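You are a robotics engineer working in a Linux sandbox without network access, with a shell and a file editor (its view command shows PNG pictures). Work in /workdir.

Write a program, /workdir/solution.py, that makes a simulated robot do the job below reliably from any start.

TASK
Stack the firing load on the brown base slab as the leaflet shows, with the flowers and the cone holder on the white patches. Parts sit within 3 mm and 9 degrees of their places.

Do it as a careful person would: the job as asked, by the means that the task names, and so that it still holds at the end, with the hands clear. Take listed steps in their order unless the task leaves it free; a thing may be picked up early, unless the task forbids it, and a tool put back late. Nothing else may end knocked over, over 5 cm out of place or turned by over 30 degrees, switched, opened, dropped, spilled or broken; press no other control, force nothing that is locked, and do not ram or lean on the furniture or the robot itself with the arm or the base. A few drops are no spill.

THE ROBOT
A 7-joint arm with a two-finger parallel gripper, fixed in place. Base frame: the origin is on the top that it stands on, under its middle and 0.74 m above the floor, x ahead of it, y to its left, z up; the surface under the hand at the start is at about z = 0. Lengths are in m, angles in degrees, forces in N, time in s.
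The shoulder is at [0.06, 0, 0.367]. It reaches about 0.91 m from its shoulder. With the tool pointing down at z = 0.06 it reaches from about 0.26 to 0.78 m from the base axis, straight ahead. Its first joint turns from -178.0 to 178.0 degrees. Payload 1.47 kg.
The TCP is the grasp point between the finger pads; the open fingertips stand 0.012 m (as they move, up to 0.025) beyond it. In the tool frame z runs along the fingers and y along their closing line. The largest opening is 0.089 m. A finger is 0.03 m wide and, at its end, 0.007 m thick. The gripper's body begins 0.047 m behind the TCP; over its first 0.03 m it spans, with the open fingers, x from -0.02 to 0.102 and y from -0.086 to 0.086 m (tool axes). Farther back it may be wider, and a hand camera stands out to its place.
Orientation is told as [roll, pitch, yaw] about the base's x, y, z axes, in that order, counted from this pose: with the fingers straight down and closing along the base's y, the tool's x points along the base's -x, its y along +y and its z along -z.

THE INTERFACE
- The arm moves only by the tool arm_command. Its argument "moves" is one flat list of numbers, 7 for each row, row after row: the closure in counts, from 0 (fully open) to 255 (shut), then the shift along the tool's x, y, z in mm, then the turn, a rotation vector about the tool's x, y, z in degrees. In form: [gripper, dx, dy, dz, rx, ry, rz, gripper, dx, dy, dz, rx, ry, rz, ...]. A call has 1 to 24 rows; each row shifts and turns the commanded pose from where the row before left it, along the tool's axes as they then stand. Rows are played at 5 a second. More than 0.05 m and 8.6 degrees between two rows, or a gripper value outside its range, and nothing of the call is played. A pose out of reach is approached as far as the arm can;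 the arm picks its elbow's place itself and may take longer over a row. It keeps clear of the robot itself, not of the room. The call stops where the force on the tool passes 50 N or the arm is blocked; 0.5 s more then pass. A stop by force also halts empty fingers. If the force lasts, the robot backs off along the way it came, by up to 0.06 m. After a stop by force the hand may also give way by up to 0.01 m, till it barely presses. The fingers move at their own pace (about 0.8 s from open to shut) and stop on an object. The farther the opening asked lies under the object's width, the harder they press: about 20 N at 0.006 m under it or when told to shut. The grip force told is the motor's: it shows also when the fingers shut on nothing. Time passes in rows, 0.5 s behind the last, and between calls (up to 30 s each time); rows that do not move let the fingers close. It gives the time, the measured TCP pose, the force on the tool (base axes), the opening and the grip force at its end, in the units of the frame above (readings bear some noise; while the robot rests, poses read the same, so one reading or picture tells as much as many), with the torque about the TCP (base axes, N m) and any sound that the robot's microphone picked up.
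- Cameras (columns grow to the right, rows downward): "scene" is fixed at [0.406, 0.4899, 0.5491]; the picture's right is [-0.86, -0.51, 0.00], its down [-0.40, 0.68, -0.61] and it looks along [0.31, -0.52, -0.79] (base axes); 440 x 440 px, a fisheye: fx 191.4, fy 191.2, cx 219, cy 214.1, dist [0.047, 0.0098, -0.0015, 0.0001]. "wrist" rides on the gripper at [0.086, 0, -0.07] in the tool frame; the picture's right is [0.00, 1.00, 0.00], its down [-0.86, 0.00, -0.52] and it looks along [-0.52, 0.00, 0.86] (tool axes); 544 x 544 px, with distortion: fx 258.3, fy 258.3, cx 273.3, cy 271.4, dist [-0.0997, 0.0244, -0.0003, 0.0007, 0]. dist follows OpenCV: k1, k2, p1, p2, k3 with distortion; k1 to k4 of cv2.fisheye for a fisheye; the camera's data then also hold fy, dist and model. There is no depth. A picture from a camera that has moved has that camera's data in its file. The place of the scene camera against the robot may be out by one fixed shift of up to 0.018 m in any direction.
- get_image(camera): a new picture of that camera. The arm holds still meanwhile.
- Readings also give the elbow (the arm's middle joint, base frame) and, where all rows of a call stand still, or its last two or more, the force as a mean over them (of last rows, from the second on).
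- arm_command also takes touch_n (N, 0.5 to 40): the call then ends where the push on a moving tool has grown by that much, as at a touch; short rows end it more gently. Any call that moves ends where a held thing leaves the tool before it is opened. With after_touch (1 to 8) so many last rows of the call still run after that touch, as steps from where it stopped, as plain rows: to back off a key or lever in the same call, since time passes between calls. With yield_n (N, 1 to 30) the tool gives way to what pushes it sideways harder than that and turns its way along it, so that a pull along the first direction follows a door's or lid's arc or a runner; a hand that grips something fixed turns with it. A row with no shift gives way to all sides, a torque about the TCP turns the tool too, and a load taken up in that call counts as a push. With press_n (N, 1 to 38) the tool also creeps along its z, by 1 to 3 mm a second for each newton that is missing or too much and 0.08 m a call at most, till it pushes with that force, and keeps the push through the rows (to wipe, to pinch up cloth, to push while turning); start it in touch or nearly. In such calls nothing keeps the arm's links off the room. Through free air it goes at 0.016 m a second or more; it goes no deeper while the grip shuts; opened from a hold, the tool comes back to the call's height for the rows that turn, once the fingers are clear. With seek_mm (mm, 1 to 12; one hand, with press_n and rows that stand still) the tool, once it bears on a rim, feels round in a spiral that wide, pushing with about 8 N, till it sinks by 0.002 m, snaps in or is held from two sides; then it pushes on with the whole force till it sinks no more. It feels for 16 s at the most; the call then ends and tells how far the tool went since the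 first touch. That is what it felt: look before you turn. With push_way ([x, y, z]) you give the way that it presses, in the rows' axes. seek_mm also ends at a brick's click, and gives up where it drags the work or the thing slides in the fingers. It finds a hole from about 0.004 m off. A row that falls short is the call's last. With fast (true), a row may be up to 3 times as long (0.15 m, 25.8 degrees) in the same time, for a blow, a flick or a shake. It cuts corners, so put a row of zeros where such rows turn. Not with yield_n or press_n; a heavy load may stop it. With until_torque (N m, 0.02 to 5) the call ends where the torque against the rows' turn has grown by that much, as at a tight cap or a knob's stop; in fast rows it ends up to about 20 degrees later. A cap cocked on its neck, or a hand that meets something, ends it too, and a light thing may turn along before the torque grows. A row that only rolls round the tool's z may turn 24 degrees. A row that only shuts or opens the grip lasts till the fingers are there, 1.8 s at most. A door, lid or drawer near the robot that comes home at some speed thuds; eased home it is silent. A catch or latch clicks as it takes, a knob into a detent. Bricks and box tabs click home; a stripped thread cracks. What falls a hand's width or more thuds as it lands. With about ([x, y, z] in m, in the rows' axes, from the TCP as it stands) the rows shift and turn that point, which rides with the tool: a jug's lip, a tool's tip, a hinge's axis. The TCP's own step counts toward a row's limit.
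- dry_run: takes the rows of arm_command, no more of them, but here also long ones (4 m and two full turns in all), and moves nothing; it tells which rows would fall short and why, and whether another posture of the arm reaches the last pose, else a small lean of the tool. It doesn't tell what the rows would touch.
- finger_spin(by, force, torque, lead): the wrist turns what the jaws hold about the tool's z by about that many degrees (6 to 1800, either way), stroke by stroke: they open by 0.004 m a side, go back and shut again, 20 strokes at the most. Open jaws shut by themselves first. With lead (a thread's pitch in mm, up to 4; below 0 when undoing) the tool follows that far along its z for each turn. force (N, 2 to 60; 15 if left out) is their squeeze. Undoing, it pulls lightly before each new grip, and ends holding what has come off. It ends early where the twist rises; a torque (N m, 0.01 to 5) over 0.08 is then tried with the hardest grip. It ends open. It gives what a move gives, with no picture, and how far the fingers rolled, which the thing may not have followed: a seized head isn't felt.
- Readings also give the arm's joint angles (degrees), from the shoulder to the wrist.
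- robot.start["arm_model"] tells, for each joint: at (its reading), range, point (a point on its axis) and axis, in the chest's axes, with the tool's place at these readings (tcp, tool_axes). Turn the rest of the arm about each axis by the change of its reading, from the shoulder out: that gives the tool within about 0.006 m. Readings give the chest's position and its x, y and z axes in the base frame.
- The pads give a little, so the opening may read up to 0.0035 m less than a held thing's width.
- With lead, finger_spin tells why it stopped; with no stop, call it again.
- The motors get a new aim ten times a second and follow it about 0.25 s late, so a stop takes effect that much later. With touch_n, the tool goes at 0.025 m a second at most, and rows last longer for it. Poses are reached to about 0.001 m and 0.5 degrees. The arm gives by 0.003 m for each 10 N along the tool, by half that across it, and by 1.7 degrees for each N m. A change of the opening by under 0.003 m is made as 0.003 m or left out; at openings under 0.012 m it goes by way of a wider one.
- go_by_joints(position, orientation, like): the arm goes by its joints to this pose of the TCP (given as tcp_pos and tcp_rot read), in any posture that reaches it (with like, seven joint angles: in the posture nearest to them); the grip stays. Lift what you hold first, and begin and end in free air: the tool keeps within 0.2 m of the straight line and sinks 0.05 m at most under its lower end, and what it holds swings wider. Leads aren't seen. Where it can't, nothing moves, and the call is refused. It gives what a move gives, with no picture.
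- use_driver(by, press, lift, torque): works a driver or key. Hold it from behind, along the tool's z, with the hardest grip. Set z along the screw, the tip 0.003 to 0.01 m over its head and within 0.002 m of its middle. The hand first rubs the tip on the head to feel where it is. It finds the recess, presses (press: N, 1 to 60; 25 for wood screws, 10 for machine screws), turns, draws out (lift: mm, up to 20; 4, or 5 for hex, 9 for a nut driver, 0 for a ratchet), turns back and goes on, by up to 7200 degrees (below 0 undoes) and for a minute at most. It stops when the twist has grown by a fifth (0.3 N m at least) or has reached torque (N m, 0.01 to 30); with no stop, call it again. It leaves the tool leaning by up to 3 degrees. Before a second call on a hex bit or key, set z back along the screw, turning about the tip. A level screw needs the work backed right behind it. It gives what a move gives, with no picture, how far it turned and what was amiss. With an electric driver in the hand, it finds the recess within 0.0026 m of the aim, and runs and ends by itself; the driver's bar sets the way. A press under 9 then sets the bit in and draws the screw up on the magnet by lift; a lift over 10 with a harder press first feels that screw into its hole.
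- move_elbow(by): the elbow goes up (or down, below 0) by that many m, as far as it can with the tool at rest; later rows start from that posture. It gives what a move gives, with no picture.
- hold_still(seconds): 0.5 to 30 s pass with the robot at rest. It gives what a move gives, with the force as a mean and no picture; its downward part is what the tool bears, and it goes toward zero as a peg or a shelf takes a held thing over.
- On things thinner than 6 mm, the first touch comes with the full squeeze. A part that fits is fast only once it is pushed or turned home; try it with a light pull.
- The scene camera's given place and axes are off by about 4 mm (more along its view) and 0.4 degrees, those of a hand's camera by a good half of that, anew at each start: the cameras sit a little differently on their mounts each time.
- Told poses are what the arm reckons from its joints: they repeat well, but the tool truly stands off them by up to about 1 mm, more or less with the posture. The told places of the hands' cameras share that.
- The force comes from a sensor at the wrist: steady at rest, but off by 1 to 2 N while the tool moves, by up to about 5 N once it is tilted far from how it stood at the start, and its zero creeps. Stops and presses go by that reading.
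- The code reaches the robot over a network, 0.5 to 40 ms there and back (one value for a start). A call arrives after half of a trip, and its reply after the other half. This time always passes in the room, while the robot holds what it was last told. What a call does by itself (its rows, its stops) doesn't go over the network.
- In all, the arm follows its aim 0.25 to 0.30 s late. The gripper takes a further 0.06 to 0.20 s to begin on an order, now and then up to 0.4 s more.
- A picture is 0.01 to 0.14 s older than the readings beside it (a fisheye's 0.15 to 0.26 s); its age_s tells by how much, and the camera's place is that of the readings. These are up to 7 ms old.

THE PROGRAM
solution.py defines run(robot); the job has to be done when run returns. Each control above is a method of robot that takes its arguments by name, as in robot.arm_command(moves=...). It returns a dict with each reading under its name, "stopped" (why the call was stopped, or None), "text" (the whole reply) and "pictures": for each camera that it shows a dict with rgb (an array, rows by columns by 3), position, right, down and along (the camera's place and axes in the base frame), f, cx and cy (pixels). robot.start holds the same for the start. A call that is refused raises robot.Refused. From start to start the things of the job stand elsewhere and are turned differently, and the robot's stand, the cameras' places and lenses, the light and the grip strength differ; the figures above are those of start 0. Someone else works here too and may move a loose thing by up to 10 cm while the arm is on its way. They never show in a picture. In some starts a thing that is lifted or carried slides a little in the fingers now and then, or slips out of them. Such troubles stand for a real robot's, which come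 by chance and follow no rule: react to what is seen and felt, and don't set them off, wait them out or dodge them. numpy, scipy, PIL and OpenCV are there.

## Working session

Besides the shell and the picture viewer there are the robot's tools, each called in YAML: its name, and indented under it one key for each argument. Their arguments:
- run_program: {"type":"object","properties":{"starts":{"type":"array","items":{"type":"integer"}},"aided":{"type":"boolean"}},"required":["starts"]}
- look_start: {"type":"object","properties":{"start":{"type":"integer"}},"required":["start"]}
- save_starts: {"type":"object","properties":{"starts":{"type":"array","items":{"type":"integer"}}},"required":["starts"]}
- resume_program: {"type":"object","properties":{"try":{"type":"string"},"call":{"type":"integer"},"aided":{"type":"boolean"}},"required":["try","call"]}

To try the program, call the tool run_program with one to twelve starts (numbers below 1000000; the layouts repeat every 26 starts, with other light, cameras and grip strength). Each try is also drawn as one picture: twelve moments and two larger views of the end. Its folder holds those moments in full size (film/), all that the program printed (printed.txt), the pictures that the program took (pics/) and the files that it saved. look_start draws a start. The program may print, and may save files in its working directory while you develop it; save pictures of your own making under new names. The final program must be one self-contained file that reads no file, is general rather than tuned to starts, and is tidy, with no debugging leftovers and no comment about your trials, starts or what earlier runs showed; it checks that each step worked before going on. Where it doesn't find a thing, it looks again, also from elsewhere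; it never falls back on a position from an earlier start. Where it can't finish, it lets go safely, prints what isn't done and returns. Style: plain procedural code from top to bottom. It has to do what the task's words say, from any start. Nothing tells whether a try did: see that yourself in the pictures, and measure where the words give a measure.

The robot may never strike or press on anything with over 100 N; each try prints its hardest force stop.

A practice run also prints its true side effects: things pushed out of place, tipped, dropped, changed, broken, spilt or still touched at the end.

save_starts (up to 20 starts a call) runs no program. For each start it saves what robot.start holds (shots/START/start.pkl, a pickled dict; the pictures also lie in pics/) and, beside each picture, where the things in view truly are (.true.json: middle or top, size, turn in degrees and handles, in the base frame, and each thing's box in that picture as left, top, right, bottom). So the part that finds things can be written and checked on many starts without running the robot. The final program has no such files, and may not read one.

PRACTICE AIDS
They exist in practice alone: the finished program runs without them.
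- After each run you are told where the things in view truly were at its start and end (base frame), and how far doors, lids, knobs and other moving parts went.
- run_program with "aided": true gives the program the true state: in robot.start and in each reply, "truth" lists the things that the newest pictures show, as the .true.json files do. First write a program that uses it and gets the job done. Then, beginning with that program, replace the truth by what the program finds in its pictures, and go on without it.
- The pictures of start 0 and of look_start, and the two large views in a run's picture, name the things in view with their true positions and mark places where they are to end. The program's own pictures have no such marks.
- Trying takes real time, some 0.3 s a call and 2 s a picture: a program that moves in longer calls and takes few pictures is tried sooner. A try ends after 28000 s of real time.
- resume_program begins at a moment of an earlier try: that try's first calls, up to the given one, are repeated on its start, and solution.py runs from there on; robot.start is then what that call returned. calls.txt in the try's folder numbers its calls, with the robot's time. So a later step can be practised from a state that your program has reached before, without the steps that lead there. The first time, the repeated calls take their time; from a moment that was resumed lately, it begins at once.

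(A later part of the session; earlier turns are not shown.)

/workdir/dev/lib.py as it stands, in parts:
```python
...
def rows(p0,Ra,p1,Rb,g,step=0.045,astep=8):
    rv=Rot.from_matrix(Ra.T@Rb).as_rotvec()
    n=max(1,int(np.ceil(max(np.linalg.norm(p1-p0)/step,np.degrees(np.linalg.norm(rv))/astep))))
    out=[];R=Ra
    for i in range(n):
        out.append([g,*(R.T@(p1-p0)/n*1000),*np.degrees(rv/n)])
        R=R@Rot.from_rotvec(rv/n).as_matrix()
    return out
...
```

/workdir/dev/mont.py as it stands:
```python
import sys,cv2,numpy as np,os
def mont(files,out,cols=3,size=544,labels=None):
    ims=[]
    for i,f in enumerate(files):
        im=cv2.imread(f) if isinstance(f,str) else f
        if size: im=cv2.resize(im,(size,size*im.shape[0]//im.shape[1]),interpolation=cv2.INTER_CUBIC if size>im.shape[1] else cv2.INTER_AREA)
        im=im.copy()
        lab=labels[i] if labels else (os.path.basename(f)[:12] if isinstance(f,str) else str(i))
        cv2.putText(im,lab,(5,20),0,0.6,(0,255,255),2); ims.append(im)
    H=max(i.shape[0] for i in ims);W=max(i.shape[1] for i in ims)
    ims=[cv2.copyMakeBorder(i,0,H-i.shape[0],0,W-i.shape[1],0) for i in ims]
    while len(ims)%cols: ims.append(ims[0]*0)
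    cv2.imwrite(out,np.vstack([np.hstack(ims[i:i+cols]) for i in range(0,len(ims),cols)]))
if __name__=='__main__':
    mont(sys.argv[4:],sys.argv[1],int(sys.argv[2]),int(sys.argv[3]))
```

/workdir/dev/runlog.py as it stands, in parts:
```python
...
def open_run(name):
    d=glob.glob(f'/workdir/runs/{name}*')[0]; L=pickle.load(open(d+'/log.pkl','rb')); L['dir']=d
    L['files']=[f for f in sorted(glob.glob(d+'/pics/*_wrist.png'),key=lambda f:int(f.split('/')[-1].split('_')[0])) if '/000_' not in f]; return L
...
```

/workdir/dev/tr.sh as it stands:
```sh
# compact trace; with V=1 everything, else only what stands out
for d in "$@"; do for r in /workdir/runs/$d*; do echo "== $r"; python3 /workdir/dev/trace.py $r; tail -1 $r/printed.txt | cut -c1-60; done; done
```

View /tmp/o.png

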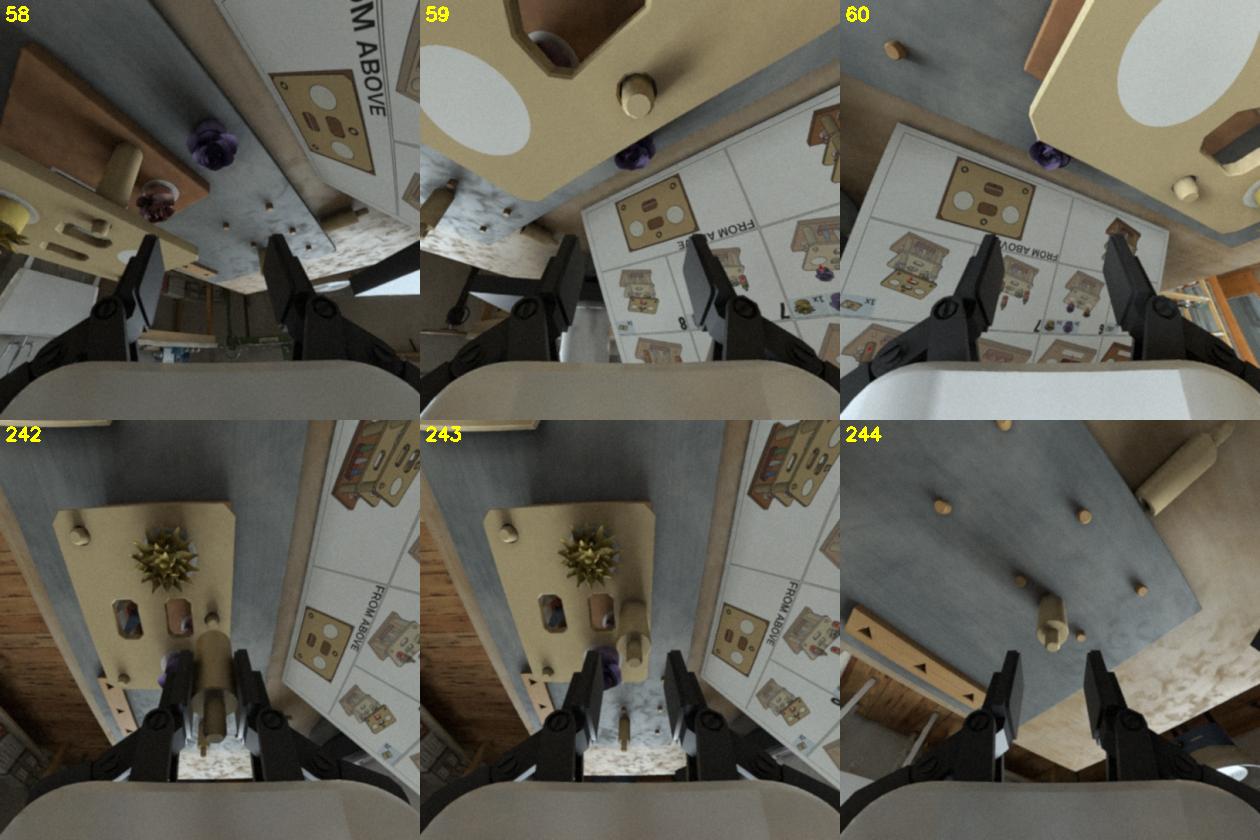

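```bash
cd /workdir/dev; sh tr.sh 032_start30 | cut -c1-200 | grep -v "^C$" | sed -n '3,40p'; python - <<'E'
from runlog import *
from mont import mont
import re
fs=[];lab=[]
for run in ('032_start29','032_start30'):
    L=open_run(run); rows=open(L['dir']+'/trace.txt').read().split('\n'); i=[i for i,l in enumerate(rows) if 'board slipped' in l][0]
    print('\n'.join(r[:150] for r in rows[i-8:i+1])); c,n=map(int,re.match(r'\[(\d+) p(\d+)',rows[i]).groups())
    print([(e[0],e[3].round().tolist()) for e in L['err'] if c-7<=e[0]<=c])
    for k in range(n-1,n+14):
        b=[(t['centre'],t['tilt']) for t in L['truth'][k] if 'shelf' in t['name']]
    print(b)
    ns=(n,n+1,n+2,n+3); fs+=[L['files'][k-1] for k in ns]; lab+=[str(k) for k in ns]
mont(fs,'/tmp/o.png',4,380,lab)
E
```

```text
43 p13 survey short prop L 0.74 19
ro C ho gr wh bl C ta ta ta C bo da
311 p60 peony [322 -400 30] y-142 p-12; peony s0.87/18 [1.3 2.3]
C sh sh
393 p74 study short prop s0.89 tilt 91
393 p74 short [255 -74 13] y-179 p24 lying; SET DOWN [503.2 -149. 25.3] tilt 91
426 p79 study short prop s0.85 tilt 91
426 p79 short [485 -120 25] y-237 p-42 lying; SET DOWN [511.8 30.8 12.] tilt 0
438 p80 REFUSED go_by_joints it found no way there; nothing moved [21.1 37.5 -0.1 95.1 -30.1 87.8 -29.6] gap 2.6 [-0.7 -0.5]
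sh C bo
491 p89 STOP go_by_joints the held thing left the tool
491 p89 SOUND heard: thud
491 p89 ## Setback: the board slipped out of the fingers
492 p89 SOUND heard: thud
494 p89 CHECK peony s0.96 [-2.6 0.1]; short s0.15 [-1.4 0.6]; THERE? False [[3, 3, 3, 3, 3, 3, 3], [4, 4, 2, 1, 1, 1, 1]]; THERE? False [[1, 1, 1, 1, 2, 3, 3], [1, 1, 1, 1, 1, 1, 1]]
536 p103 survey short prop L 0.80, short prop L 0.53 17
pe C
583 p114 study short prop s0.90 tilt 90
590 p116 short [383 -203 25] y-114 p6 lying; SET DOWN [505.6 -147.4 24.5] tilt 90
627 p123 study short prop s0.89 tilt 90
633 p125 short [484 -120 25] y-233 p-42 lying; SET DOWN [511.8 30.8 12.] tilt 0
658 p129 short [512 31 47] y46 p-0; gap 4.4 [-0.1 0.7]; gap 4.4 [-0. 0.4]
694 p135 study short prop s0.51 tilt 92
694 p135 short [505 -511 25] y88 p0 lying; short s0.42 [1.1 3.6]; SET DOWN [514.3 -137.6 26.1] tilt 92
726 p140 study short prop s0.83 tilt 90
726 p140 short [488 -123 25] y-211 p-54 lying; SET DOWN [484.5 -119.7 12.] tilt 0
745 p142 short [485 -120 47] y-239 p0; REQ ('hold_still', '', [0.4969, -0.4123, 0.2081], [-1.1, -0.8, 0.3], 0.0375)
766 p145 ## Setback: no short prop is to be seen
809 p159 survey 17 REQ ('hold_still', '', [0.4505, -0.6698, 0.2795], [-0.7, -1.3, -0.2], 0.0375)
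809 p159 ## Setback: no short prop is to be seen
852 p173 survey 17 REQ ('hold_still', '', [0.3901, -0.7021, 0.259], [0.1, -1.5, -0.1], 0.0375)
852 p173 ## Setback: no short prop is to be seen
895 p187 survey 17 REQ ('hold_still', '', [0.4448, -0.6775, 0.2793], [0.0, -1.2, -0.1], 0.0375)
895 p187 ## Setback: no short prop is to be seen
938 p201 survey 17 REQ ('hold_still', '', [0.4503, -0.67, 0.2794], [-0.1, -1.5, 0.1], 0.0375)
938 p201 ## Setback: no short prop is to be seen
967 p210 REFUSED go_by_joints it found no way there; nothing moved [-57.5 -44. -0.2 156.8 10.2 77.2 -136.8]
969 p210 REFUSED go_by_joints it found no way there; nothing moved [-57.5 -44. -0.2 156.8 10.2 77.2 -136.8]
[318 p61 455s]   green s0.83 [ 0.1 -0. ]
[318 p61 455s]   blue s0.79 [0.  0.2]
[318 p61 455s] PICK board [ 861 -171   28] y-225 p-42 
[323 p62 464s]   board s1.00 [ 0.9 -0.7]
[327 p62 470s]  w24.0
[327 p62 470s]  peek
[330 p62 476s] STOP go_by_joints the held thing left the tool; the commanded pose is now the measured one
[330 p62 476s] SOUND heard: thud
[330 p62 476s] ## Setback: the board slipped out of the fingers
[(324, [859.0, -165.0, 109.0]), (325, [858.0, -165.0, 47.0]), (326, [858.0, -165.0, 47.0]), (327, [858.0, -165.0, 77.0]), (328, [856.0, -165.0, 175.0]), (329, [858.0, -165.0, 180.0])]
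[([0.783, -0.27, 0.038], 0), ([0.745, -0.288, 0.029], 0)]
[474 p86 648s]   short s0.78 [-0.3  0.3]
[474 p86 648s]   dahlia s0.81/36 [-0.1  0.2]
[474 p86 648s] PICK board [ 391 -592   28] y-269 p-0 
[479 p87 655s]   board s0.99 [-0.2  0.1]
[483 p87 661s]  w24.1
[483 p87 661s]  peek
[491 p89 671s] STOP go_by_joints the held thing left the tool; the commanded pose is now the measured one
[491 p89 671s] SOUND heard: thud
[491 p89 671s] ## Setback: the board slipped out of the fingers
[(484, [394.0, -592.0, 140.0]), (485, [312.0, -582.0, 355.0]), (486, [312.0, -582.0, 355.0]), (488, [370.0, -77.0, 355.0]), (489, [371.0, -77.0, 355.0])]
[([0.449, -0.341, 0.105], 0), ([0.592, -0.28, 0.023], 9)]
```

View /tmp/o.png

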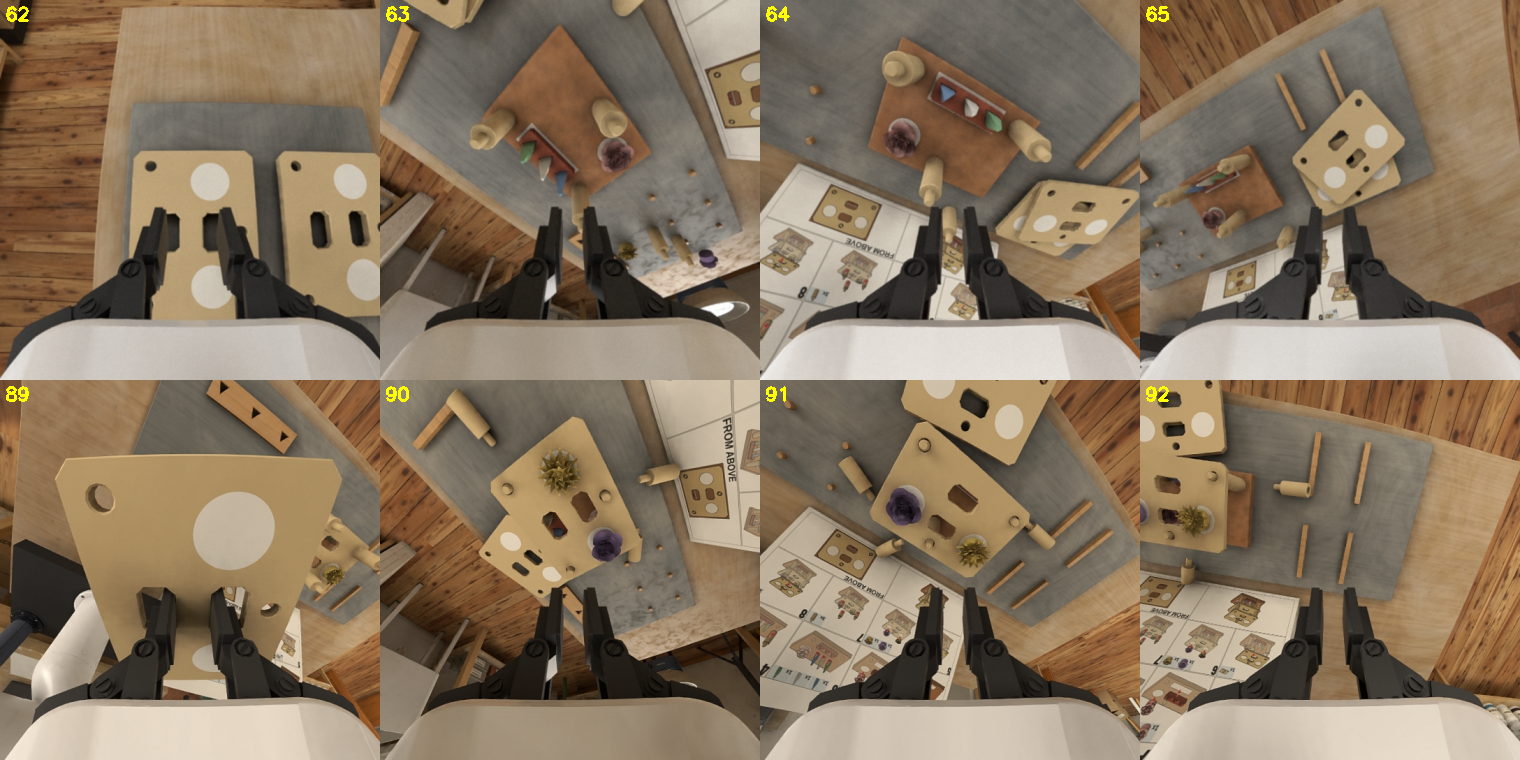

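```bash
cd /workdir; ls; ls dev; wc -l dev/p*.py dev/main.py; cat dev/solution_wrapper.py; cat dev/wrap.py
```

```text
dev
pics
runs
shots
solution.py
start0
__pycache__
build.sh
cal.pkl
data.py
ed.py
kin.py
lib.py
main.py
mont.py
p1_geometry.py
p2_vision.py
p3_arm.py
p4_look.py
p5_job.py
pics.py
runlog.py
score.py
short.sh
solution_wrapper.py
t_abs.py
t_ba.py
t_cal.py
t_cmp.py
t_cone.py
t_cone2.py
t_cone3.py
t_cone4.py
t_conf.py
t_err.py
t_err2.py
t_hand.py
t_hand2.py
t_hand3.py
t_hand4.py
t_hand5.py
t_jolt.py
t_leaf.py
t_lying.py
t_peek.py
t_plan.py
t_replay.py
t_shape.py
t_sight.py
t_why.py
tr.sh
trace.py
vis.py
wrap.py
   206 dev/p1_geometry.py
   421 dev/p2_vision.py
   206 dev/p3_arm.py
   147 dev/p4_look.py
   403 dev/p5_job.py
     4 dev/pics.py
  1383 dev/main.py
  2770 total
import sys; sys.path.insert(0,'/workdir/dev'); import wrap; from wrap import run
import sys,time,pickle,traceback,os,importlib.util
import numpy as np
spec=importlib.util.spec_from_file_location('main',os.environ.get('MAIN','/workdir/dev/main.py')); m=importlib.util.module_from_spec(spec); spec.loader.exec_module(m)
np.set_printoptions(precision=1,suppress=True,linewidth=200)
LOG=dict(fits=[],n=0,calls=0,truth={},time={},err=[]); J={}; STOP=[None]; LIMIT=[1000]
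class Done(BaseException): pass
class Proxy:
    def __init__(s,r): s.r=r; s.start=r.start; s.Refused=r.Refused
    def __getattr__(s,k):
        def f(**kw):
            LOG['calls']+=1; t=time.time()
            if LOG['calls']>LIMIT[0] or os.path.exists('/workdir/dev/HALT'): raise Done
            try: out=getattr(s.r,k)(**kw)
            except s.r.Refused as e: say('REFUSED',k,e,np.array(kw.get('like',0))); raise
            LOG['time'][k]=LOG['time'].get(k,0)+time.time()-t
            if k=='get_image': LOG['n']+=1; LOG['truth'][LOG['n']]=out.get('truth')
            else:
                J['clock']=out['clock']; J['last']=(k,(out['stopped'] or '')[:60],out['tcp_pos'],out['ft_force'],out['width']); J['force']=out['ft_force']
                if out['stopped'] and 'as much as was asked' not in out['stopped']: say('STOP',k,out['stopped'][:200])
                elif 'out of reach' in out['text']: say('OUT OF REACH',out['text'][-160:])
                if 'thud' in out['text'] or 'sound' in out['text'].lower(): say('SOUND',[l for l in out['text'].split('\n') if 'thud' in l or 'sound' in l.lower()][0][-150:])
            return out
        return f
def say(*a):
    s=' '.join(str(x) for x in a); open('trace.txt','a').write(f"[{LOG['calls']} p{LOG['n']} {J.get('clock',0):.0f}s] {s}\n")
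def wrap(name,before=None,after=None):
    f=getattr(m,name)
    def g(*a,**k):
        b=before(*a,**k) if before else None
        r=f(*a,**k)
        if after: after(r,b,*a,**k)
        return r
    setattr(m,name,g)
def short(t): return t['kind'].replace(' cone','').replace(' prop','')
def snapped(v,b,job): v['n']=LOG['n']; J['job']=job; LOG.setdefault('width',{})[LOG['n']]=job['width']; LOG.update(mount=job['mount'],grey=job['grey'],mat=job.get('mat'))
wrap('snap',after=snapped)
def keep(tag,t,views): LOG['fits'].append((tag,{k:t[k] for k in ('kind','pose','sunk','support') if k in t},[v['n'] for v in views]))
def refitted(r,b,job,thing,views,*a,**k):
    if len(views)>3: return
    keep('refit',r,views); say(' ',short(thing),f"s{r['support']:.2f}"+(f"/{r['in_sight']:.0f}" if r['in_sight']<40 else ''),(m.middle(r)-m.middle(thing))[:2])
wrap('refit',after=refitted)
def measured(r,g,job,view):
    t=job['held']; a=job['tool']@np.linalg.inv(g); b=job['tool']@np.linalg.inv(t['grasp']); R=m.turn('z',m.heading(job['tool']))
    f=m.fit(dict(t,pose=b),[m.expectant(view,[])],np.full(6,1e-3),reaches=(1,)); keep('hand',f,[view])
    ry=(m.Rotation.from_matrix(b[:3,:3]@a[:3,:3].T).as_rotvec(degrees=True)@R)[1]
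    say(' hand',f"s{f['support']:.2f}",(b[:3,3]-a[:3,3])@R,f'ry{ry:.1f}' if abs(ry)>.05 else '')
wrap('measure_grasp',before=lambda job,view:job['held']['grasp'],after=measured)
wrap('lower',after=lambda r,b,job,goal,force:say(f' gap {r:.1f}',(job['tool']-goal)[:2,3],'' if job['stopped'] else 'NO TOUCH'))
wrap('note',after=lambda r,b,job,reading,goal:LOG['err'].append((LOG['calls'],bool(job['stopped']),(job['tool']-goal)[:3,3],job['tool'][:3,3])))
def picking(job,t,g):
    T=t['pose']@g; say('PICK',short(t),m.middle(t).round().astype(int),f"y{m.heading(T):.0f} p{-np.degrees(np.arcsin(T[2,0])):.0f}",'' if m.upright(t) else 'lying')
wrap('pick',before=picking,after=lambda r,b,job,t,g:say(f" w{job['width']:.1f}"))
def placed(r,b,job,t,base,step,spin):
    if 'base' not in t: say(' AGAIN')
    else: say(' off',(np.linalg.inv(m.ideal_pose(t))@t['pose'])[:2,3])
    if STOP[0] and STOP[0](job): raise Done
wrap('put_in_place',after=placed)
wrap('require',before=lambda c,t:None if c else say('  REQ',J.get('last')))
wrap('check_level',before=lambda job:say('CHECK'))
wrap('set_down',before=lambda job,T:say(' SET DOWN',T[:3,3],f'tilt {m.tilt(T):.0f}'))
wrap('survey',after=lambda r,b,job:say('survey',', '.join(f"{t['kind']}{'' if m.upright(t) else ' L'} {t['support']:.2f}" for t in job['things'] if m.is_loose(t) and (t.get('support',1)<0.6 or not m.upright(t))),len(job['things'])))
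wrap('study',after=lambda r,b,job,t:say('study',t['kind'],f"s{t['support']:.2f} tilt {m.tilt(t['pose']):.0f}"))
wrap('measure_mount',after=lambda r,b,job,*a:say('mount',np.round(job['mount'],2).tolist()))
m.print=lambda *a:(say('##',*a),print(*a))
def run(robot):
    t0=time.time()
    try: m.run(Proxy(robot))
    except Done: pass
    except Exception: say(traceback.format_exc()); print(traceback.format_exc()[-600:])
    job=J['job']; LOG['things']=[{k:t[k] for k in ('kind','pose','step') if k in t} for t in job['things']]
    pickle.dump(LOG,open('log.pkl','wb')); print('calls',LOG['calls'],'pics',LOG['n'],f'{time.time()-t0:.0f}s',{k:round(v) for k,v in LOG['time'].items()})
def peeked(r,b,prop,views,length=32):
    if length==32:
        P=m.carry(prop['pose'],m.grid([0],[0],m.corners_of(prop['kind'])[:,2].max()-np.arange(6,32,4))); lab=np.array([m.lookup(v['labels'],m.project(v,P)) for v in views])
        if not r or not (lab==m.LABEL['clay']).any(): say(' THERE?',r,lab.tolist())
wrap('could_be_there',after=peeked)
wrap('check_props',before=lambda job,base:say(' peek'))
import copy
def keep_state(job,step): LOG.setdefault('states',{})[LOG['calls']]=copy.deepcopy({k:v for k,v in job.items() if k!='robot'})
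wrap('advance',before=keep_state)
def resume(robot,state,first=None):
    """Go on from a kept state instead of the first take_stock."""
    take=m.take_stock
    def once(job):
        m.take_stock=take; keep={k:job[k] for k in ('robot','tool','aim','width','joints','stopped')}; job.update(state); job.update(keep); J['job']=job
        if first: first(job)
    m.take_stock=once; run(robot)
```

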